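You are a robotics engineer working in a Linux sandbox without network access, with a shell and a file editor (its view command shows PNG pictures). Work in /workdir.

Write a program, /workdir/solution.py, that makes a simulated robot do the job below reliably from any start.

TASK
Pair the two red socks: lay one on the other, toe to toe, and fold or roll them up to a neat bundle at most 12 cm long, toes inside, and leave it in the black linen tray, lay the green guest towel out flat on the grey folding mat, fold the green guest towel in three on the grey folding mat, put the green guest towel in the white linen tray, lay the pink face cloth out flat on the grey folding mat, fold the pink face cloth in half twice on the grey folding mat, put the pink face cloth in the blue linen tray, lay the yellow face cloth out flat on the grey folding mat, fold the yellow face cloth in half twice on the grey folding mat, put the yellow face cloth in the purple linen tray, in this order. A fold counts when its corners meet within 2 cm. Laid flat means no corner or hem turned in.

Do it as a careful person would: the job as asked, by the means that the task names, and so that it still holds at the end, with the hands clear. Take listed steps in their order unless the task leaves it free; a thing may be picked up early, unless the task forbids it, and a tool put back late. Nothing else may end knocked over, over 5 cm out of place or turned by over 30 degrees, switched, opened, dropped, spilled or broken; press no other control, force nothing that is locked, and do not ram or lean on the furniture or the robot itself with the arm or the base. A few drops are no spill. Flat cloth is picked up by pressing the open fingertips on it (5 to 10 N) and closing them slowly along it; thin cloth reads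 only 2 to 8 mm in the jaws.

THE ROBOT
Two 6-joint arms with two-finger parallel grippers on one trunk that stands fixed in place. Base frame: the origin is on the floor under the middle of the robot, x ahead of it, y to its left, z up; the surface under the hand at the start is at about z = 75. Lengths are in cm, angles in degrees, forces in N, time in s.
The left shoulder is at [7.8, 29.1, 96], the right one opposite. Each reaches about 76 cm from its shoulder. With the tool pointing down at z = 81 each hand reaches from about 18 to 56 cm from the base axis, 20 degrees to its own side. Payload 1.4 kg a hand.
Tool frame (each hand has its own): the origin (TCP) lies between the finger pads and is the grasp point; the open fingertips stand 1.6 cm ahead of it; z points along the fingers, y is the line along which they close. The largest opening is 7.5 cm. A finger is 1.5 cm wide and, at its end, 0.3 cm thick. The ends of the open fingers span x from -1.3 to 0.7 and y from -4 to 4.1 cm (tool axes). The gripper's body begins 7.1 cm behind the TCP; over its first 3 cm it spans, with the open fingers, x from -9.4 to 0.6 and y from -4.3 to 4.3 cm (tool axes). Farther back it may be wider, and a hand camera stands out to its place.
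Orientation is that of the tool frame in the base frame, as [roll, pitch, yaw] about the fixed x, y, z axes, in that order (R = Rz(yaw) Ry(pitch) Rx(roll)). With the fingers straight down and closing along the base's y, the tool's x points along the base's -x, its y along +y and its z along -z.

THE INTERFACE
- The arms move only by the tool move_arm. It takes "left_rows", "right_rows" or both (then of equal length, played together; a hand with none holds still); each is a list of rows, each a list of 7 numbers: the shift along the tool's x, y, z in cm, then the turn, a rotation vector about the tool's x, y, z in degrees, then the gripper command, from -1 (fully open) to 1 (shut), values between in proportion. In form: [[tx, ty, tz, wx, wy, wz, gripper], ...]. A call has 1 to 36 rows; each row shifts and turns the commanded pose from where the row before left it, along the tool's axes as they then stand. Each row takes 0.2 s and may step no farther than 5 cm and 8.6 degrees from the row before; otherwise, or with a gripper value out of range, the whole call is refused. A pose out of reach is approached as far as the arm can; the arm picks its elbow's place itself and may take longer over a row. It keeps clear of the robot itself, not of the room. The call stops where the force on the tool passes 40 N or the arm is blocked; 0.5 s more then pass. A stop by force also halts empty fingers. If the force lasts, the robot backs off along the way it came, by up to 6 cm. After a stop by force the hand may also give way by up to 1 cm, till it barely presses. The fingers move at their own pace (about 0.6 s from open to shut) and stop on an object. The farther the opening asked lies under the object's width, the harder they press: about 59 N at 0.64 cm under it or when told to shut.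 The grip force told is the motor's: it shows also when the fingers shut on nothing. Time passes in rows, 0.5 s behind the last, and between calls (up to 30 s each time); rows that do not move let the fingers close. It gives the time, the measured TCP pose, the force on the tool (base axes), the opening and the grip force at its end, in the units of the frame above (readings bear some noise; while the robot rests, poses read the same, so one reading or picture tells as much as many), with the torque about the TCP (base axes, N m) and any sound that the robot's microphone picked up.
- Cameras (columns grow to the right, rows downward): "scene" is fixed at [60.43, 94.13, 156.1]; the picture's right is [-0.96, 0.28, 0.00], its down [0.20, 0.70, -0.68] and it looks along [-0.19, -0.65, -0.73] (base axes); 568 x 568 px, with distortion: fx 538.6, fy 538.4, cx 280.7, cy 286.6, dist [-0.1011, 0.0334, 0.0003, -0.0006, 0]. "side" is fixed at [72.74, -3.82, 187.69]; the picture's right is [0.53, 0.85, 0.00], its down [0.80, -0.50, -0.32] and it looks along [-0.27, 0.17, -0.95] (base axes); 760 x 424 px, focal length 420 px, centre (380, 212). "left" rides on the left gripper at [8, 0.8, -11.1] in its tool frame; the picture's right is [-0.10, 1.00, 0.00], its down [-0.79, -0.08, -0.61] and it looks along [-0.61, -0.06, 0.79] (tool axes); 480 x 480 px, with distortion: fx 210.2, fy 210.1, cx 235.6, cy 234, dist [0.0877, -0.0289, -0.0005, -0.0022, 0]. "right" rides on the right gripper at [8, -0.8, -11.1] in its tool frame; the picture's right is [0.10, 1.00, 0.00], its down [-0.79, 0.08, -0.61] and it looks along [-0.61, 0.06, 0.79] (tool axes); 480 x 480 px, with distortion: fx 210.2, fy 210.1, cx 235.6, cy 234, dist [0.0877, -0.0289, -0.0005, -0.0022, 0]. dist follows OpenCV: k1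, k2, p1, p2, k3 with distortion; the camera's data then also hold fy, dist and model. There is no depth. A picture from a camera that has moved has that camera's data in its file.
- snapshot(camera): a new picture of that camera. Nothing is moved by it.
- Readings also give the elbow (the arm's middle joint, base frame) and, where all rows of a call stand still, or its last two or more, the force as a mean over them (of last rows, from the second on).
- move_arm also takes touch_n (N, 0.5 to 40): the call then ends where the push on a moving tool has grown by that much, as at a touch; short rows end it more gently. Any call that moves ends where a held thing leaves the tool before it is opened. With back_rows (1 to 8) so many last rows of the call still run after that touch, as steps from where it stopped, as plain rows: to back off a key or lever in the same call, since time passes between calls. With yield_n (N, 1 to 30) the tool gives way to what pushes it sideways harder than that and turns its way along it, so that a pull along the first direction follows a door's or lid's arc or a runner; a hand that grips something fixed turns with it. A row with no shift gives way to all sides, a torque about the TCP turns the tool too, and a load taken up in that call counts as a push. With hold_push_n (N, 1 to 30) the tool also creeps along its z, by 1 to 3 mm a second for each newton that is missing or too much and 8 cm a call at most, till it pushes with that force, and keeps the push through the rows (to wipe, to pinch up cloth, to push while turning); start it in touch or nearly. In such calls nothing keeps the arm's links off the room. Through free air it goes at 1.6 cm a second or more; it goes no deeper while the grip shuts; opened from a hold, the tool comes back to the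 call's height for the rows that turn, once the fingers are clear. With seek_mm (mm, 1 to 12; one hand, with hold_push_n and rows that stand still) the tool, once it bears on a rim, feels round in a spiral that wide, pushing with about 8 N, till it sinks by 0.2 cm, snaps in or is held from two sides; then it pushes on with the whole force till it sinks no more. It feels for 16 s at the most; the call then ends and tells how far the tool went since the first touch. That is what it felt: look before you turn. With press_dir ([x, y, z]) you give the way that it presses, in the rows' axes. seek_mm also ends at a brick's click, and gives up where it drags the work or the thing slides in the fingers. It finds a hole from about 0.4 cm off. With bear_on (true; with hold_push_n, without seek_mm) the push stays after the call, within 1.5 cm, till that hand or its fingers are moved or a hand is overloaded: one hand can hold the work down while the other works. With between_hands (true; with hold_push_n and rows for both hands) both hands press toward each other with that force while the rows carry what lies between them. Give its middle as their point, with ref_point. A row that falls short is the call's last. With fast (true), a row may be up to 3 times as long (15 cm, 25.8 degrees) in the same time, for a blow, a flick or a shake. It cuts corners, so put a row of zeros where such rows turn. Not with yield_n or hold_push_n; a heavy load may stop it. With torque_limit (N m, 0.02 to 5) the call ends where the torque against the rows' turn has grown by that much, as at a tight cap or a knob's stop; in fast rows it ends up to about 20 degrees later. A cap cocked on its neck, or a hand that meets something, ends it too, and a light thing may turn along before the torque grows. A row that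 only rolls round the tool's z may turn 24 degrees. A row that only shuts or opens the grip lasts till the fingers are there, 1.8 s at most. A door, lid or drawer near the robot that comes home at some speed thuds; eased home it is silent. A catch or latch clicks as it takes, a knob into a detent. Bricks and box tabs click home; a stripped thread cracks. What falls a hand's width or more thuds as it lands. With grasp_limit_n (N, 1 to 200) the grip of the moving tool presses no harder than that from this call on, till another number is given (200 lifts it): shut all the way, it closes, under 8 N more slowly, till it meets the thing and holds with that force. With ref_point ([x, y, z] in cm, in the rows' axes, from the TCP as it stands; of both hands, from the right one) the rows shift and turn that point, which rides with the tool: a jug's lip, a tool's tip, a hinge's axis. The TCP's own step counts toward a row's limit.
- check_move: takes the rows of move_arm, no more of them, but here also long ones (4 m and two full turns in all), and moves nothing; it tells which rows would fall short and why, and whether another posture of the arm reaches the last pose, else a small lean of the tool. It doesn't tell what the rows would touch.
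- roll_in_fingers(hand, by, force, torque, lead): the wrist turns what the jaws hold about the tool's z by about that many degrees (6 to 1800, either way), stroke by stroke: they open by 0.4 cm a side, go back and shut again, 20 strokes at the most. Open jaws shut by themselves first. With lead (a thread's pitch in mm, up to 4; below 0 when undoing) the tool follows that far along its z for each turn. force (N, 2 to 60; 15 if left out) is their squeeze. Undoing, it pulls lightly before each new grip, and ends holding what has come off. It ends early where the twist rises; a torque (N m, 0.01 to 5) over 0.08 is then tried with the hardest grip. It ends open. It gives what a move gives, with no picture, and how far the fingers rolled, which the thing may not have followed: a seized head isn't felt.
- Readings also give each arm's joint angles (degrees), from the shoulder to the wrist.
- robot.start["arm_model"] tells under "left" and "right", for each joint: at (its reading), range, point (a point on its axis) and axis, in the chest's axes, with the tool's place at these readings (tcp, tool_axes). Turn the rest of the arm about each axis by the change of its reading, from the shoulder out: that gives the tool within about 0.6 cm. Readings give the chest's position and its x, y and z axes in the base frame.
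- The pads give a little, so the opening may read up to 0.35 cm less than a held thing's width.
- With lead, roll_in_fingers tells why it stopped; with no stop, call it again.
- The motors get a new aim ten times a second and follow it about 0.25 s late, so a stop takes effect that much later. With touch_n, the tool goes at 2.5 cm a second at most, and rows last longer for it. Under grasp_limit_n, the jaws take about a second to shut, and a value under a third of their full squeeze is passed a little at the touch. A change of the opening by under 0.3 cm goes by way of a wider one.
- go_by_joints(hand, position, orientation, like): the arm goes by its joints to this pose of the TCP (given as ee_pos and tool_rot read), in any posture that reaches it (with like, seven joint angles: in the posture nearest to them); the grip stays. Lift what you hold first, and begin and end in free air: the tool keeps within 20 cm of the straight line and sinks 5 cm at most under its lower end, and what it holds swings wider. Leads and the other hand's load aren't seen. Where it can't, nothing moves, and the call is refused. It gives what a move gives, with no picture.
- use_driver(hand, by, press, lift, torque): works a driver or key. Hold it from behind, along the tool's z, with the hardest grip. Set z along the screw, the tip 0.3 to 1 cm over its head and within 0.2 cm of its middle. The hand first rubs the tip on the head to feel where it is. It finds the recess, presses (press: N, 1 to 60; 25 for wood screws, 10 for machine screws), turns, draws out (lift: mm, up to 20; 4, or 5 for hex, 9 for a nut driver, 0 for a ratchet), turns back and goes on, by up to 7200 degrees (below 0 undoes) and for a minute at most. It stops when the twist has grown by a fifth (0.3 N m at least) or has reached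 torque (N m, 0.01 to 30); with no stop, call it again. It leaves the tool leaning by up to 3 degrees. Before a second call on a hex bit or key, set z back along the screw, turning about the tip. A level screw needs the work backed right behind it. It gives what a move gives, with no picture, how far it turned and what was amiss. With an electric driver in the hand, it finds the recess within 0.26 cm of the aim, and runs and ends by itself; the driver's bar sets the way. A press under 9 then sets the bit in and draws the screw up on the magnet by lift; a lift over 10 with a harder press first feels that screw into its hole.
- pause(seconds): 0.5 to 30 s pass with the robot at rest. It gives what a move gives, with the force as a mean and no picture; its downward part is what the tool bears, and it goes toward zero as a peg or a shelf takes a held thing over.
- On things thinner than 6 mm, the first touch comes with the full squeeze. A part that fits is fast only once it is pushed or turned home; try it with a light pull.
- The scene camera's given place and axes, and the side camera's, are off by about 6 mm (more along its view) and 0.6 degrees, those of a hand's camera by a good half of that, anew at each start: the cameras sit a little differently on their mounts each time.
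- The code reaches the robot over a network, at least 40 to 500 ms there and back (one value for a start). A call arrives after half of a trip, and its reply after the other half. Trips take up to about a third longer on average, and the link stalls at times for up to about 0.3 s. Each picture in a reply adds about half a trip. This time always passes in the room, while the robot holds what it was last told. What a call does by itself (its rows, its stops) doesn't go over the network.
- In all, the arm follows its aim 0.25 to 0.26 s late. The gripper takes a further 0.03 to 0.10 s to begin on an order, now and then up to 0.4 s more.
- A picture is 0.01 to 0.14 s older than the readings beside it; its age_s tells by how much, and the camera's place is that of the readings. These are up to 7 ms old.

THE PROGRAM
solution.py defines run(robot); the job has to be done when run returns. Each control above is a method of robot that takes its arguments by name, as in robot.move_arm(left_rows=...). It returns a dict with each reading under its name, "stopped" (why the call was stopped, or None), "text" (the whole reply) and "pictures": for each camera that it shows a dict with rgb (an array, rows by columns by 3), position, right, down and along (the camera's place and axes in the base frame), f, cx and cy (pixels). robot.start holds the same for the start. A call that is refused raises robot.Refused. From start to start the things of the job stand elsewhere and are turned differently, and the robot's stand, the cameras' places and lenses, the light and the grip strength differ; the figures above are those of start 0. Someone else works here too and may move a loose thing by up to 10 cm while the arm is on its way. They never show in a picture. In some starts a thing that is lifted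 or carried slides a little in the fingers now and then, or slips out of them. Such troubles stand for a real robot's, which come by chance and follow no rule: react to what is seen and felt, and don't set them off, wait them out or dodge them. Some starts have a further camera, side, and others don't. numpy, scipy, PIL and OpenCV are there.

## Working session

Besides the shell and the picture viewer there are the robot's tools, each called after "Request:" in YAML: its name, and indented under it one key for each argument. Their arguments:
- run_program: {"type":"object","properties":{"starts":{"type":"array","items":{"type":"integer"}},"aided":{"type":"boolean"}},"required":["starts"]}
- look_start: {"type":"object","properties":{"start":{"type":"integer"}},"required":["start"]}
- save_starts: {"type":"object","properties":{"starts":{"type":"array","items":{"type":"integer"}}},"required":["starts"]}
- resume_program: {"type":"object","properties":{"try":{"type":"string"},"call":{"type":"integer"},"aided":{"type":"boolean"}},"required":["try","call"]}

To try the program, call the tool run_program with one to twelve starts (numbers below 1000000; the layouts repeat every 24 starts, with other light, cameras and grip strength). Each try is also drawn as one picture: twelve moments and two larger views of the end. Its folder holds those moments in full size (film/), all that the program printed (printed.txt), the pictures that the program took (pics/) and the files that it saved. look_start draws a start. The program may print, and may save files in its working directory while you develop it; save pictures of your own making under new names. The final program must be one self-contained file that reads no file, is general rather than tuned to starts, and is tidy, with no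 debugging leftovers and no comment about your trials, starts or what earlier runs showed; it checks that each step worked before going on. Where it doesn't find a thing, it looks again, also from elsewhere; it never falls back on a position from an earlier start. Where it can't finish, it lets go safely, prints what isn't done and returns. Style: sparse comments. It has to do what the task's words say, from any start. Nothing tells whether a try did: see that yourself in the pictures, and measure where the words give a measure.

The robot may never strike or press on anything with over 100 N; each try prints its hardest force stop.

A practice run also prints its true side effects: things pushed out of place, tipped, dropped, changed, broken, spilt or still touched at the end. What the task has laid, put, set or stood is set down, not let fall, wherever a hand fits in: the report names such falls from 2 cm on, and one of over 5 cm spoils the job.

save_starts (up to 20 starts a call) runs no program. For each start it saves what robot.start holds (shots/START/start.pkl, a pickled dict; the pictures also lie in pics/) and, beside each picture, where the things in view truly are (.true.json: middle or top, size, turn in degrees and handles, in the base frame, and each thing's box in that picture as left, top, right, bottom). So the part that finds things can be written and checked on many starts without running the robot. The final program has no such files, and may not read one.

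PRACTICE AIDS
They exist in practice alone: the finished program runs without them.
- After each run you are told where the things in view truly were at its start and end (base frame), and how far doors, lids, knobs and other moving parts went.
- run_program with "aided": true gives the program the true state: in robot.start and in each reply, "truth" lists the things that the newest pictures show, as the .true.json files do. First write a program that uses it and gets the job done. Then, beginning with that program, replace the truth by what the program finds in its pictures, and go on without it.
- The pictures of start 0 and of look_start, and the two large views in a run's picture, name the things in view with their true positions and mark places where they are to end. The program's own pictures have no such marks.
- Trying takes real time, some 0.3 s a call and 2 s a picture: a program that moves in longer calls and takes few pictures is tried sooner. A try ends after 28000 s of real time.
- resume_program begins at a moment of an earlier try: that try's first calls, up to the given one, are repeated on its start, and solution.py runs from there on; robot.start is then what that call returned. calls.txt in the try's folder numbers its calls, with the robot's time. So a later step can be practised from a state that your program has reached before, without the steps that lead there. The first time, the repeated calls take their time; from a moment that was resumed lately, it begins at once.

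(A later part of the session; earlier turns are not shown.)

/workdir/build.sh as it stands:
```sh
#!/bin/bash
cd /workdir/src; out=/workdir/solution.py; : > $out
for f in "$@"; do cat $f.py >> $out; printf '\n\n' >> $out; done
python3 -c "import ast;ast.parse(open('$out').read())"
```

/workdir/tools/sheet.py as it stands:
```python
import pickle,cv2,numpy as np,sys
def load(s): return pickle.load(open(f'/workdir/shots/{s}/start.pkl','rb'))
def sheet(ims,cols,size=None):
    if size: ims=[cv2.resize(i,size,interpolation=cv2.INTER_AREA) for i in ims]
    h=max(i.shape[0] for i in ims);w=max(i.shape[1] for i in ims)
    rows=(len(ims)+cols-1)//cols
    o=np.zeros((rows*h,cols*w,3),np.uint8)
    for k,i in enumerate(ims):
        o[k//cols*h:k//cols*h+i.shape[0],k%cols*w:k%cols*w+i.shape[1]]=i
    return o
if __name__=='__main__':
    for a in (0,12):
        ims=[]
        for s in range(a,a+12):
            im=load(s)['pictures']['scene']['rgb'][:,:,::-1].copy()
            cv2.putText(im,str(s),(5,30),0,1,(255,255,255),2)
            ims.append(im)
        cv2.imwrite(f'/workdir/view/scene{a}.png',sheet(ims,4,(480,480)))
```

View /workdir/view/a.png

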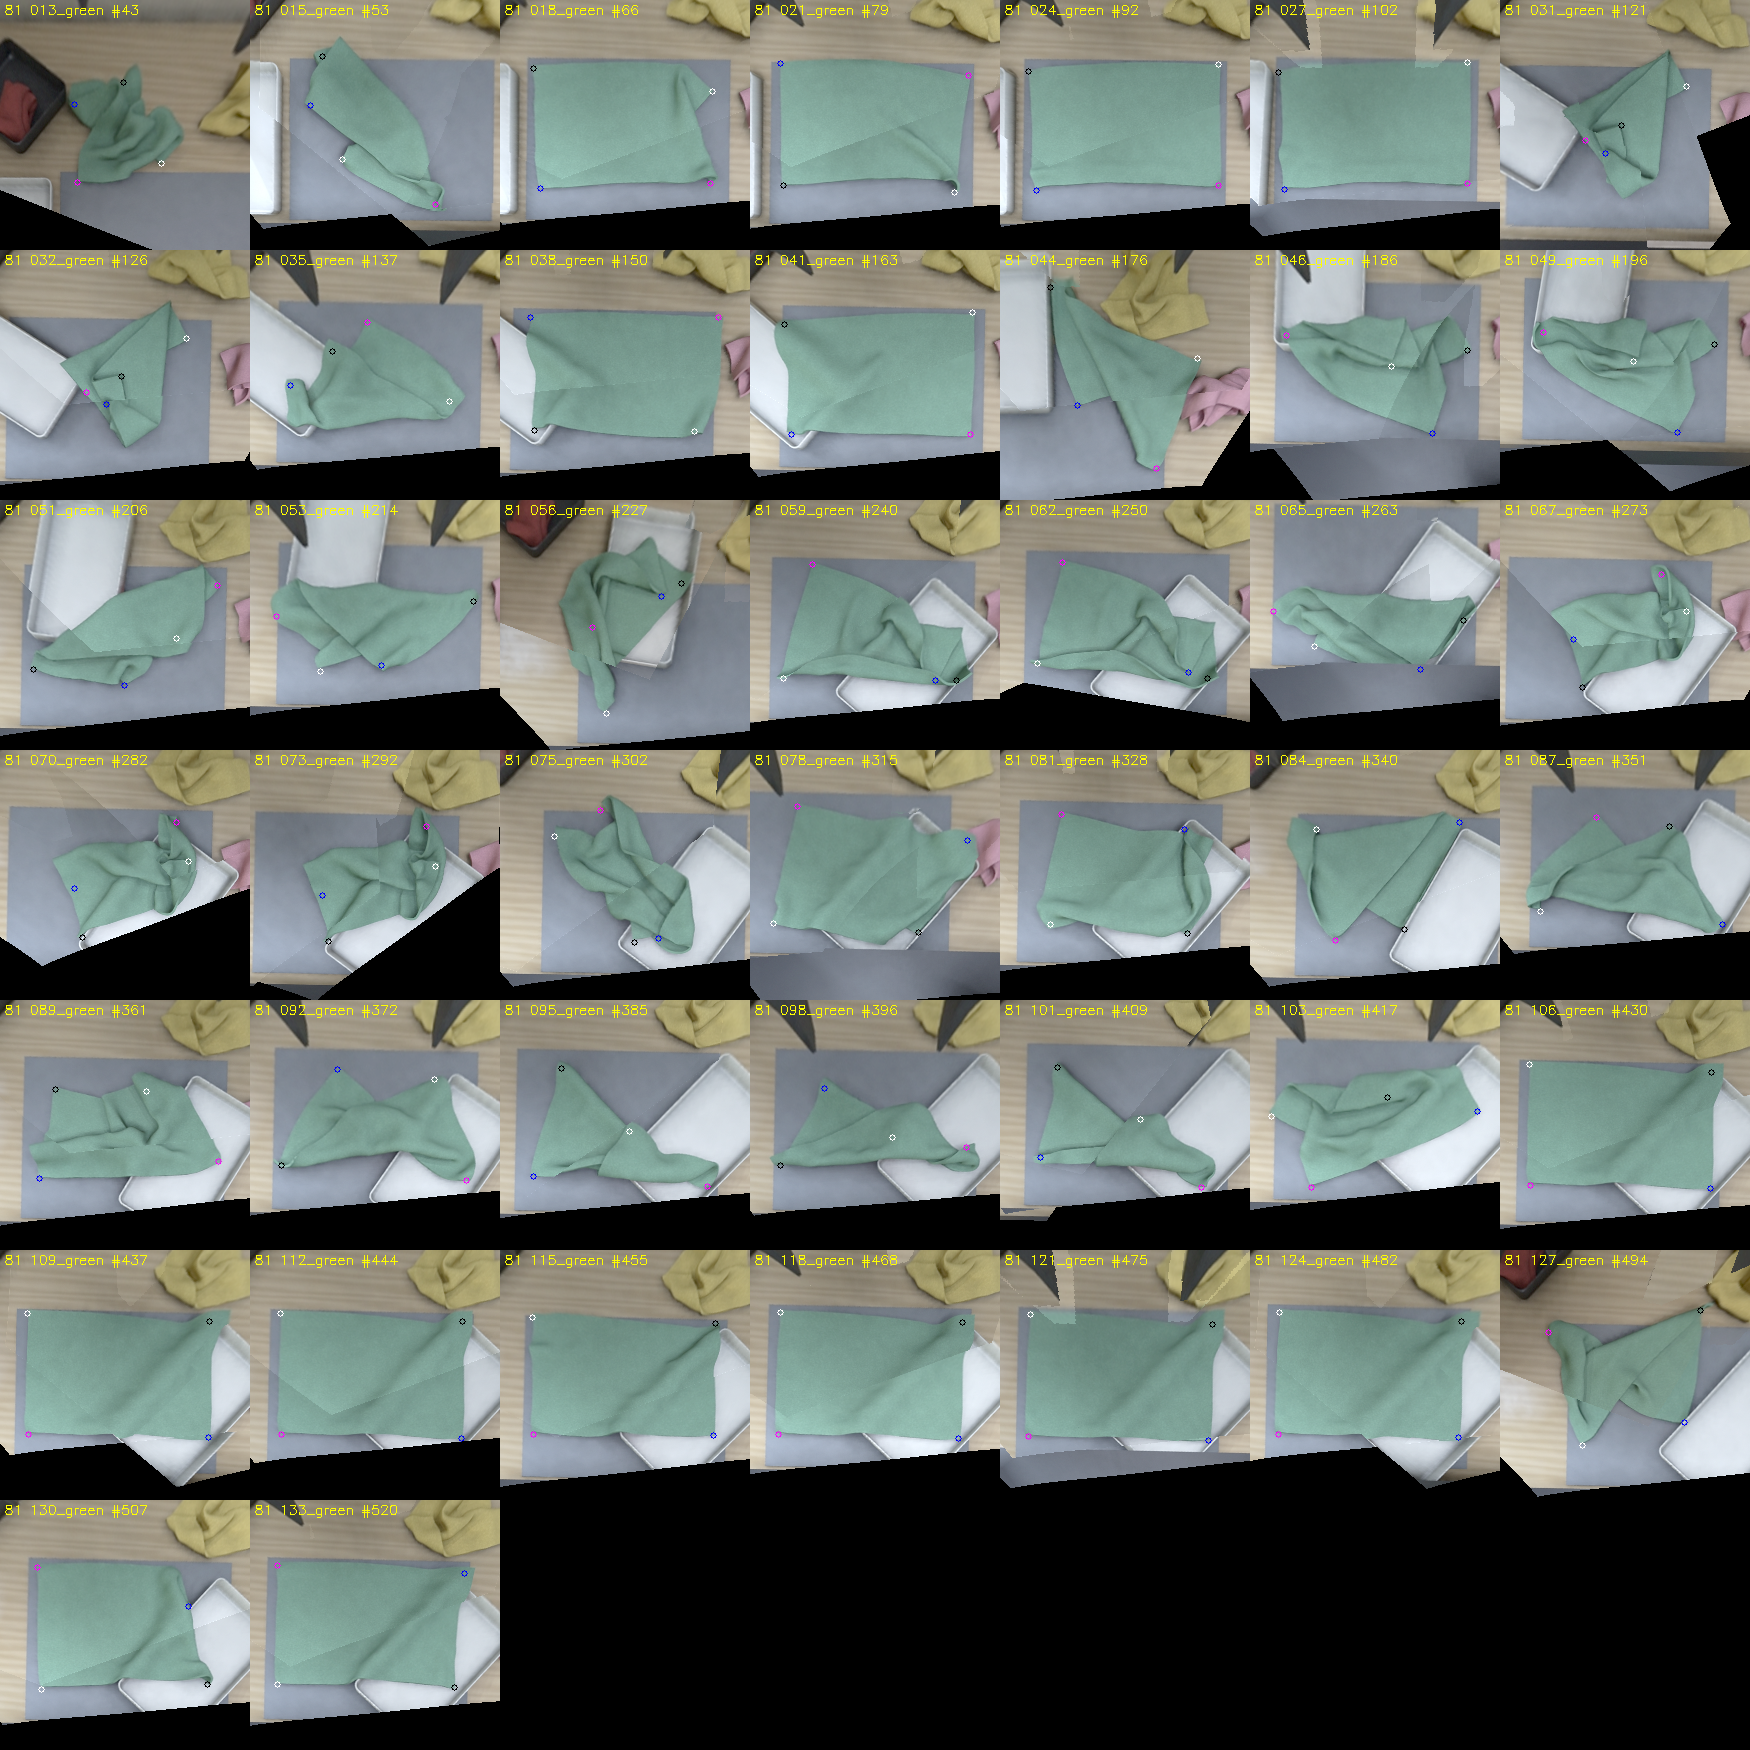

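```bash
cd /workdir; export OMP_NUM_THREADS=1; awk -F'[# ]' '$2>=92 && $2<=122' runs/012_start81/say.txt | cut -c1-250; echo; grep -h -A9 "PLAN part" runs/012_start{84,72}/say.txt | grep -v "close\|cand" | cut -c1-230; python3 tools/vs.py 4 400 '012_start81/v/02[5689]*' '012_start81/v/030*'
```

```text
[#92 246/1004] NOTE flat None [24.4,39.1,25.5,39.2] misfit 0.88 off 0.81 err None 0.98 76.7 [[24.7,10.2,75.9],[49.4,11.8,75.6],[51.0,-27.8,75.9],[25.7,-27.9,76.5]]
[#92 246/1004] PLAN part 3.34 ['left','right'] [-1.0,0.0] {}
[#94 251/1012] close left [0.1,-0.1] 0.0 yaw/lean -2.01 4.0
[#95 251/1014] close right [-0.3,1.2] 0.009999999776482582 yaw/lean 57.99 21.36
[#96 254/1017] down [48.0,11.4,77.4] [1.3,1.7,29.9] [26.7,11.1,76.0] [-1.1,-1.3,7.6]
[#97 259/1028] shut [48.6,9.4,76.6] [-0.2,0.0,0.2] 0.0 38.2 [28.2,10.3,76.1] [-0.9,-1.6,8.4] 0.39 10.1
[#102 269/1044] NOTE again True [25.0,39.2,24.9,39.1] misfit 1.02 off 0.56 err None 0.97 76.5 [[24.2,10.9,75.9],[48.6,12.0,75.6],[50.8,-27.4,75.9],[25.4,-27.3,76.5]]
[#102 269/1044] PLAN part 3.64 ['left','right'] [-1.0,0.0] {'anchor1': 0.8,'push': 7.0,'squeeze': 8.0}
[#104 275/1050] close left [0.1,0.0] 0.009999999776482582 yaw/lean -12.19 14.55
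[#105 275/1052] close right [-0.3,0.6] 0.0 yaw/lean 56.81 14.55
[#106 279/1058] down [48.2,12.1,77.0] [-6.4,1.5,34.1] [25.8,10.9,75.9] [-2.5,-0.8,7.0]
[#107 284/1072] shut [47.9,12.6,77.5] [-1.5,9.6,6.8] 0.29 8.2 [26.9,10.2,75.9] [-0.8,-0.9,8.4] 0.31 19.4
[#108 288/1087]    ! stopped in row 14 (left hand): the held thing left the tool; the commanded pose is now the measured one
[#113 294/1115] far end 6
[#113 294/1115] doubling [0.0,0.0] 0.0 0.0 0.3
[#121 311/1152] NOTE part False [21.8,23.3,19.3,24.9] misfit 10.69 off 5.94 err 8.03 0.38 80.6 [[33.6,-7.9,80.4],[39.4,-11.2,77.8],[47.5,-24.7,75.9],[36.2,-3.8,77.2]]
[#121 311/1152] UPSET the green guest towel lies askew
[#122 315/1157] JOB green guest towel

[#94 229/1015] PLAN part 3.74 ['left','right'] [-1.0,0.0] {}
[#98 238/1029] down [26.6,-6.8,75.9] [0.1,0.4,4.6] [49.5,-5.8,75.7] [1.2,1.4,3.1]
[#99 242/1041] shut [27.7,-6.1,75.9] [-1.1,1.2,8.2] 0.38 20.9 [49.2,-4.5,75.9] [-0.6,-0.7,8.6] 0.45 12.8
[#104 252/1076] far end 37
[#104 252/1076] doubling [-1.3,0.0] 9.03 0.36 0.37
[#110 264/1098] NOTE part True [27.0,26.2,23.0,25.5] misfit 0.97 off 2.18 err 4.44 0.64 78.1 [[45.1,18.3,76.1],[49.0,-7.0,75.7],[34.6,-8.4,77.8],[32.5,15.5,77.0]]
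[#110 264/1099] PLAN third 3.2 ['right','left'] [1.0,0.1] {'past': 0.7}
--
[#241 600/2031] PLAN part 4.21 ['left','right'] [-1.0,0.0] {}
[#245 609/2048] down [25.8,-7.3,75.8] [-0.2,-0.3,11.8] [47.9,-5.9,75.6] [-1.8,-0.8,1.9]
[#246 614/2061] shut [26.5,-6.8,75.8] [0.7,1.2,9.4] 0.45 11.2 [47.8,-5.1,75.4] [-1.8,0.2,7.1] 0.55 9.4
[#251 624/2091] far end 36
[#251 624/2091] doubling [1.9,-0.0] 9.47 0.44 0.5
[#257 635/2112] NOTE part True [24.0,26.6,23.3,25.7] misfit 1.02 off 1.9 err 4.25 0.61 78.7 [[34.4,13.1,78.7],[38.9,-8.7,76.8],[49.4,-7.4,75.6],[44.6,17.7,75.6]]
[#257 635/2112] PLAN third 8.48 ['right','left'] [1.0,0.1] {'past': 0.7}
--
[#549 1367/4198] PLAN part 4.04 ['left','right'] [-1.0,0.0] {}
[#553 1374/4210] down [25.5,-7.3,75.9] [-2.7,0.6,3.3] [48.3,-6.4,75.5] [-2.4,-1.6,2.2]
[#554 1379/4224] shut [26.9,-6.5,76.0] [0.3,0.6,5.0] 0.35 10.5 [48.1,-4.9,75.5] [0.5,0.2,5.8] 0.51 9.9
[#559 1388/4264] far end 31
[#559 1388/4264] doubling [-0.1,0.0] 32.84 0.3 0.48
[#565 1403/4297] NOTE part False [20.2,27.1,21.3,26.5] misfit 3.13 off 4.96 err 5.67 0.51 79.2 [[42.7,-12.4,77.3],[25.6,2.1,79.1],[42.3,15.1,75.9],[50.5,-7.7,75.8]]
[#565 1403/4297] UPSET the green guest towel lies askew
[#566 1407/4302] JOB green guest towel
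--
[#145 339/1392] PLAN part 6.28 ['left','right'] [-1.0,0.0] {}
[#150 353/1415] down [47.5,26.2,75.7] [0.4,4.9,8.0] [27.4,25.6,75.9] [-0.4,-3.8,4.8]
[#151 358/1432] shut [47.4,24.2,75.8] [-1.3,-0.7,4.9] 0.72 9.2 [28.5,25.2,76.1] [-0.6,-1.1,6.2] 0.39 10.2
[#156 368/1469] far end 37
[#156 368/1469] doubling [0.3,-0.0] -12.52 0.33 0.33
[#162 378/1490] NOTE part False [26.1,25.4,25.7,29.3] misfit 5.1 off 3.08 err 9.65 0.59 79.5 [[34.9,14.2,77.2],[34.5,-8.1,76.1],[42.4,-10.6,75.6],[50.1,13.2,75.6]]
[#162 378/1490] UPSET the green guest towel lies askew
[#163 382/1494] JOB green guest towel
--
[#291 702/2342] PLAN part 11.42 ['left','right'] [-1.0,0.0] {}
[#291 702/2342] UPSET can't get hold of the green guest towel
[#292 706/2347] JOB green guest towel
[#296 712/2355] hold left [26.8,24.8] 137.46 -12.46 right [27.0,-10.2] 228.49 6.51
[#300 718/2365] down [25.4,25.9,75.5] [-0.6,1.2,3.2] [25.6,-10.9,75.5] [-1.6,-0.4,2.5]
[#301 723/2379] shut [26.2,25.0,75.5] [1.0,-1.4,7.7] 0.52 10.6 [26.4,-9.9,75.5] [1.0,0.5,7.6] 0.48 16.0
[#303 728/2398] taut 34.55 0.41 0.43
--
[#309 739/2427] PLAN part 11.27 ['left','right'] [-1.0,0.0] {}
[#309 739/2427] UPSET can't get hold of the green guest towel
[#310 744/2431] JOB green guest towel
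[#314 749/2441] hold left [27.0,24.6] 136.69 -11.69 right [27.4,-10.3] 227.83 7.17
[#318 755/2451] down [25.8,25.8,75.6] [0.0,-0.4,0.8] [26.3,-11.6,75.5] [-0.7,-0.3,1.2]
[#319 758/2459]    ! stopped in row 5 (right hand): the held thing left the tool; the commanded pose is now the measured one
[#319 758/2459] shut [26.1,25.3,75.5] [-0.7,1.3,5.1] 2.86 0.1 [26.4,-11.1,75.5] [0.5,-0.5,3.9] 2.81 0.0
--
[#444 1037/3117] PLAN part 11.69 ['left','right'] [-1.0,0.0] {}
[#444 1037/3117] UPSET can't get hold of the green guest towel
[#445 1041/3122] JOB green guest towel
[#449 1047/3130] hold left [25.9,24.3] 141.2 -16.2 right [26.5,-10.7] 234.07 10.93
[#453 1053/3140] down [24.1,25.2,75.6] [2.1,2.4,12.6] [25.1,-11.8,75.5] [-0.4,-1.1,3.4]
[#454 1063/3168] shut [24.8,24.1,75.6] [1.0,-1.2,8.5] 0.47 11.1 [25.7,-10.6,75.5] [1.1,0.8,7.3] 0.5 11.7
[#456 1068/3183] taut 34.56 0.45 0.5
--
[#462 1079/3208] PLAN part 5.9 ['left','right'] [-1.0,0.0] {}
[#467 1092/3226] down [47.9,25.2,75.7] [1.3,1.7,3.7] [28.1,26.2,76.1] [-1.1,-5.5,7.4]
[#468 1096/3239] shut [47.7,23.9,75.7] [-0.0,0.3,5.8] 0.46 14.8 [29.5,25.6,76.2] [-0.8,-1.9,5.2] 0.35 15.3
[#473 1106/3278] far end 37
[#473 1106/3278] doubling [0.5,-0.0] -10.61 0.32 0.27
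[#479 1116/3303] NOTE part False [25.5,22.5,27.0,22.7] misfit 1.91 off 2.74 err 7.09 0.58 78.6 [[34.5,-10.2,76.6],[35.8,12.4,77.1],[50.3,10.1,75.6],[40.4,-12.1,75.6]]
[#479 1116/3303] UPSET the green guest towel lies askew
[#480 1120/3308] JOB green guest towel
--
[#615 1455/4282] PLAN part 6.39 ['left','right'] [-1.0,0.0] {}
[#620 1468/4303] down [46.7,26.6,75.7] [-0.1,-0.2,1.9] [27.5,27.0,76.0] [-1.5,-0.2,7.6]
[#621 1477/4333] shut [46.9,26.1,75.8] [-1.4,-1.3,4.9] 0.31 18.2 [28.0,26.8,76.2] [0.4,-0.9,6.1] 0.45 14.2
[#626 1487/4376] far end 37
[#626 1487/4376] doubling [-1.2,0.0] -18.06 0.26 0.4
[#632 1503/4419] NOTE part False [28.3,24.3,26.4,24.2] misfit 5.35 off 2.08 err 5.34 0.57 79.0 [[34.9,15.1,75.6],[23.2,-3.1,79.0],[38.8,-13.3,75.6],[48.8,9.5,75.7]]
[#632 1503/4419] UPSET the green guest towel lies askew
[#633 1507/4424] JOB green guest towel
5
```

View /workdir/view/a.png

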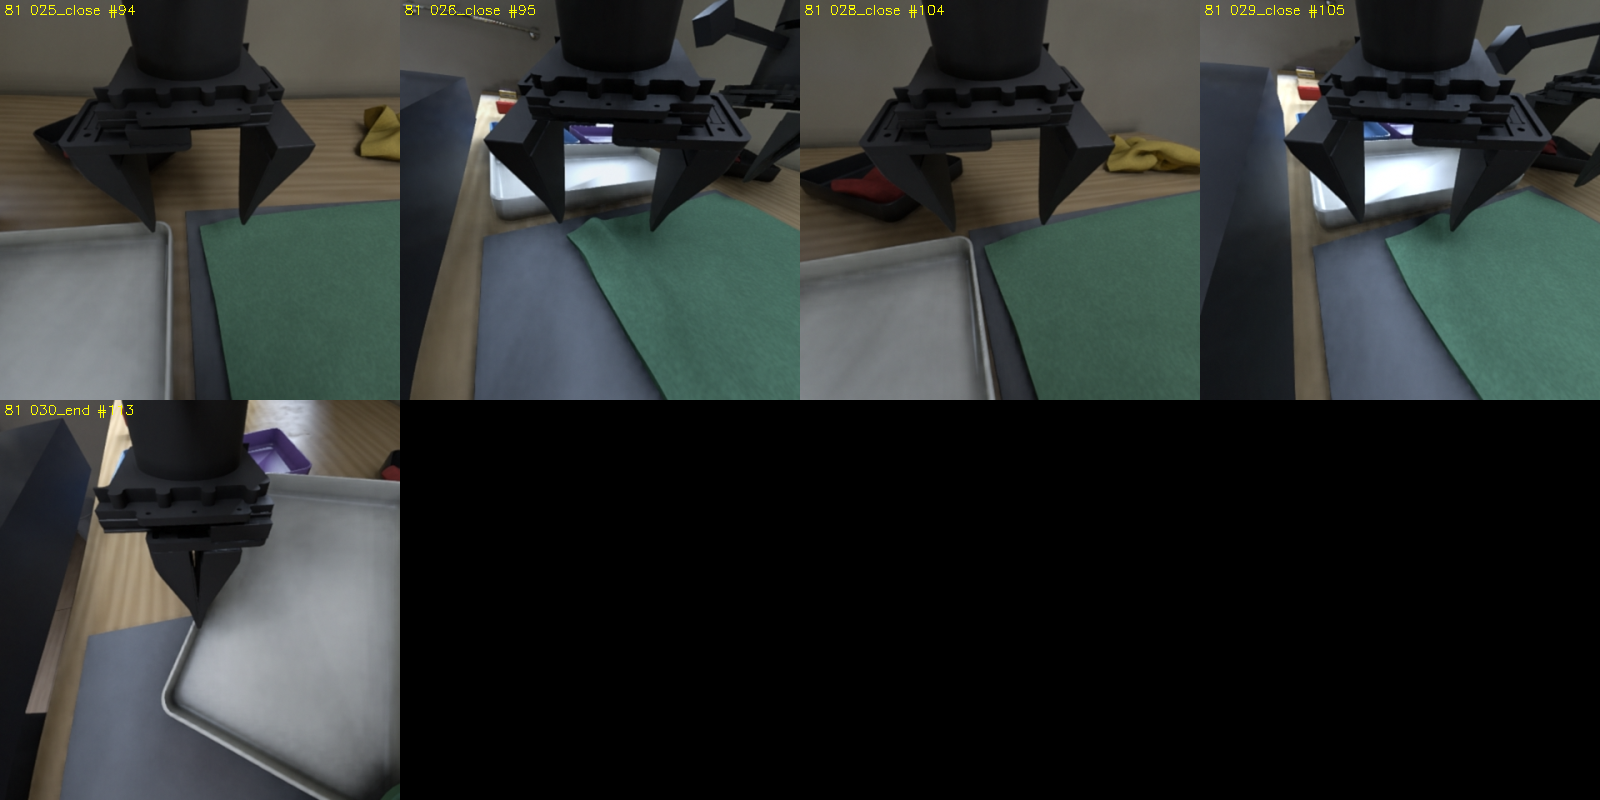

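```bash
cd /workdir; ls; wc -l src/*.py; cat mk.sh mkx.sh; cat src/x_base.py src/x_t.py
```

```text
build.sh
mk.sh
mkx.sh
pics
runs
shots
solution.py
src
src_007
src_009
src_012
start0
states
tools
view
   159 src/a_base.py
   119 src/b_view.py
   109 src/c_world.py
   228 src/d_rig.py
   102 src/dev.py
   227 src/e_see.py
   290 src/f_hands.py
   171 src/g_cloth.py
   280 src/h_fold.py
   152 src/i_socks.py
    19 src/j_job.py
    19 src/x_base.py
    68 src/x_dev.py
    70 src/x_e1.py
   100 src/x_e2.py
    31 src/x_map.py
    30 src/x_map2.py
    83 src/x_prim.py
    19 src/x_res.py
     1 src/x_states.py
    12 src/x_t.py
  2289 total
#!/bin/bash
/workdir/build.sh a_base b_view c_world d_rig e_see f_hands g_cloth h_fold i_socks j_job dev ${1:-x_dev}
#!/bin/bash
cd /workdir; python3 - <<'P'
import glob,zlib,base64,os
open('src/x_states.py','w').write('STATES=%r\n'%{int(os.path.basename(f)[:-4]):base64.b64encode(zlib.compress(open(f,'rb').read())).decode() for f in glob.glob('states/*.pkl')})
P
./build.sh a_base b_view c_world d_rig e_see f_hands g_cloth h_fold i_socks j_job dev x_states x_base ${1:-x_t}
import base64, zlib
class Exp(Valet):
    def restore(self):
        s=pickle.loads(zlib.decompress(base64.b64decode(STATES[self.robot.no]))); w=self.world
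        w.x=np.array(s['x']); w.info=np.frombuffer(s['info'],np.float32).reshape(45,45).astype(float); w.cast={k:np.array(v) for k,v in s['cast'].items()}; w.fixed=s['fixed']
        w.info+=1e-3*np.eye(45)
        for c,(p,y) in s['trays'].items(): self.trays[c].centre,self.trays[c].yaw=None if p is None else np.array(p),y
        self.looks={h:3 for h in HANDS}; self.slack=0.5
    def C(self): return self.robot.true(self.L.name)
    def peek(self,tag,cams):
        for c in cams: self.robot.keep(tag,[self.look(c,**({'own':False} if c in HANDS else {}))])
        self.robot.say('PEEK',tag,self.C(),*[x for h in cams if h in HANDS for x in (h,self.tip(h),self.gap(h),self.force(h))])
    def see(self,tag,around=None,layers=1):
        o=self.survey(self.L.colour,self.world.mat(shrink=4) if around is None else around,CLOTH_Z+0.25*(layers-1))[0]
        self.robot.say('SEE',tag,self.C(),sides(o.quad()),self.robot.T[self.L.name].get('top_z')); return o
def run(robot):
    tap=Tap(robot,1500); f=Exp(tap); tap.rig=f; f.restore(); f.L=LINENS[tap.no%3]
    try: trial(f,tap)
    except (Exception,TimeUp): tap.say('ABORT',traceback.format_exc()[-500:])
def trial(f,tap):
    bite,anchor,inset={74:(2.7,1.0,2.7),76:(2.7,1.0,1.4),77:(1.9,0,2.2)}[tap.no]
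    tap.P.update(push=4.0,squeeze=10.0,anchor1=anchor)
    o=f.see('flat'); q=o.quad(); k=side_facing(q,vec(1,0)); (a,b,c,d),out=np.roll(q,-k,0),outward(q)[k]; spots=[]
    for s,corner,goal in((1,a,d),(-1,b,c)):
        edge=corner+s*inset*unit(b-a); sp=Spot(edge-bite*out,heading(out),8,bite+1.0,1,4.0,over=True); sp.ends=goal+s*inset*unit(c-d)+3.0*out; spots.append(sp)
    cost,grips=f.plan_over(spots); tap.say('cost',cost,*[x for h,g in grips.items() for x in (h,g.spot.point,g.ends,g.yaw)])
    assert f.pinch(o,grips); f.peek('shut',HANDS)
    paths=arcs(grips,1.3,0.55); f.carry({h:p[:-1] for h,p in paths.items()},2.5); f.peek('near',HANDS)
    f.carry({h:p[-1:] for h,p in paths.items()},1.0); f.peek('end',HANDS)
    f.play({h:[(*f.aim(h),jaws(3.5))]*3 for h in HANDS}); f.peek('open',HANDS)
    f.let_go(grips); o=f.see('half',layers=2)
```

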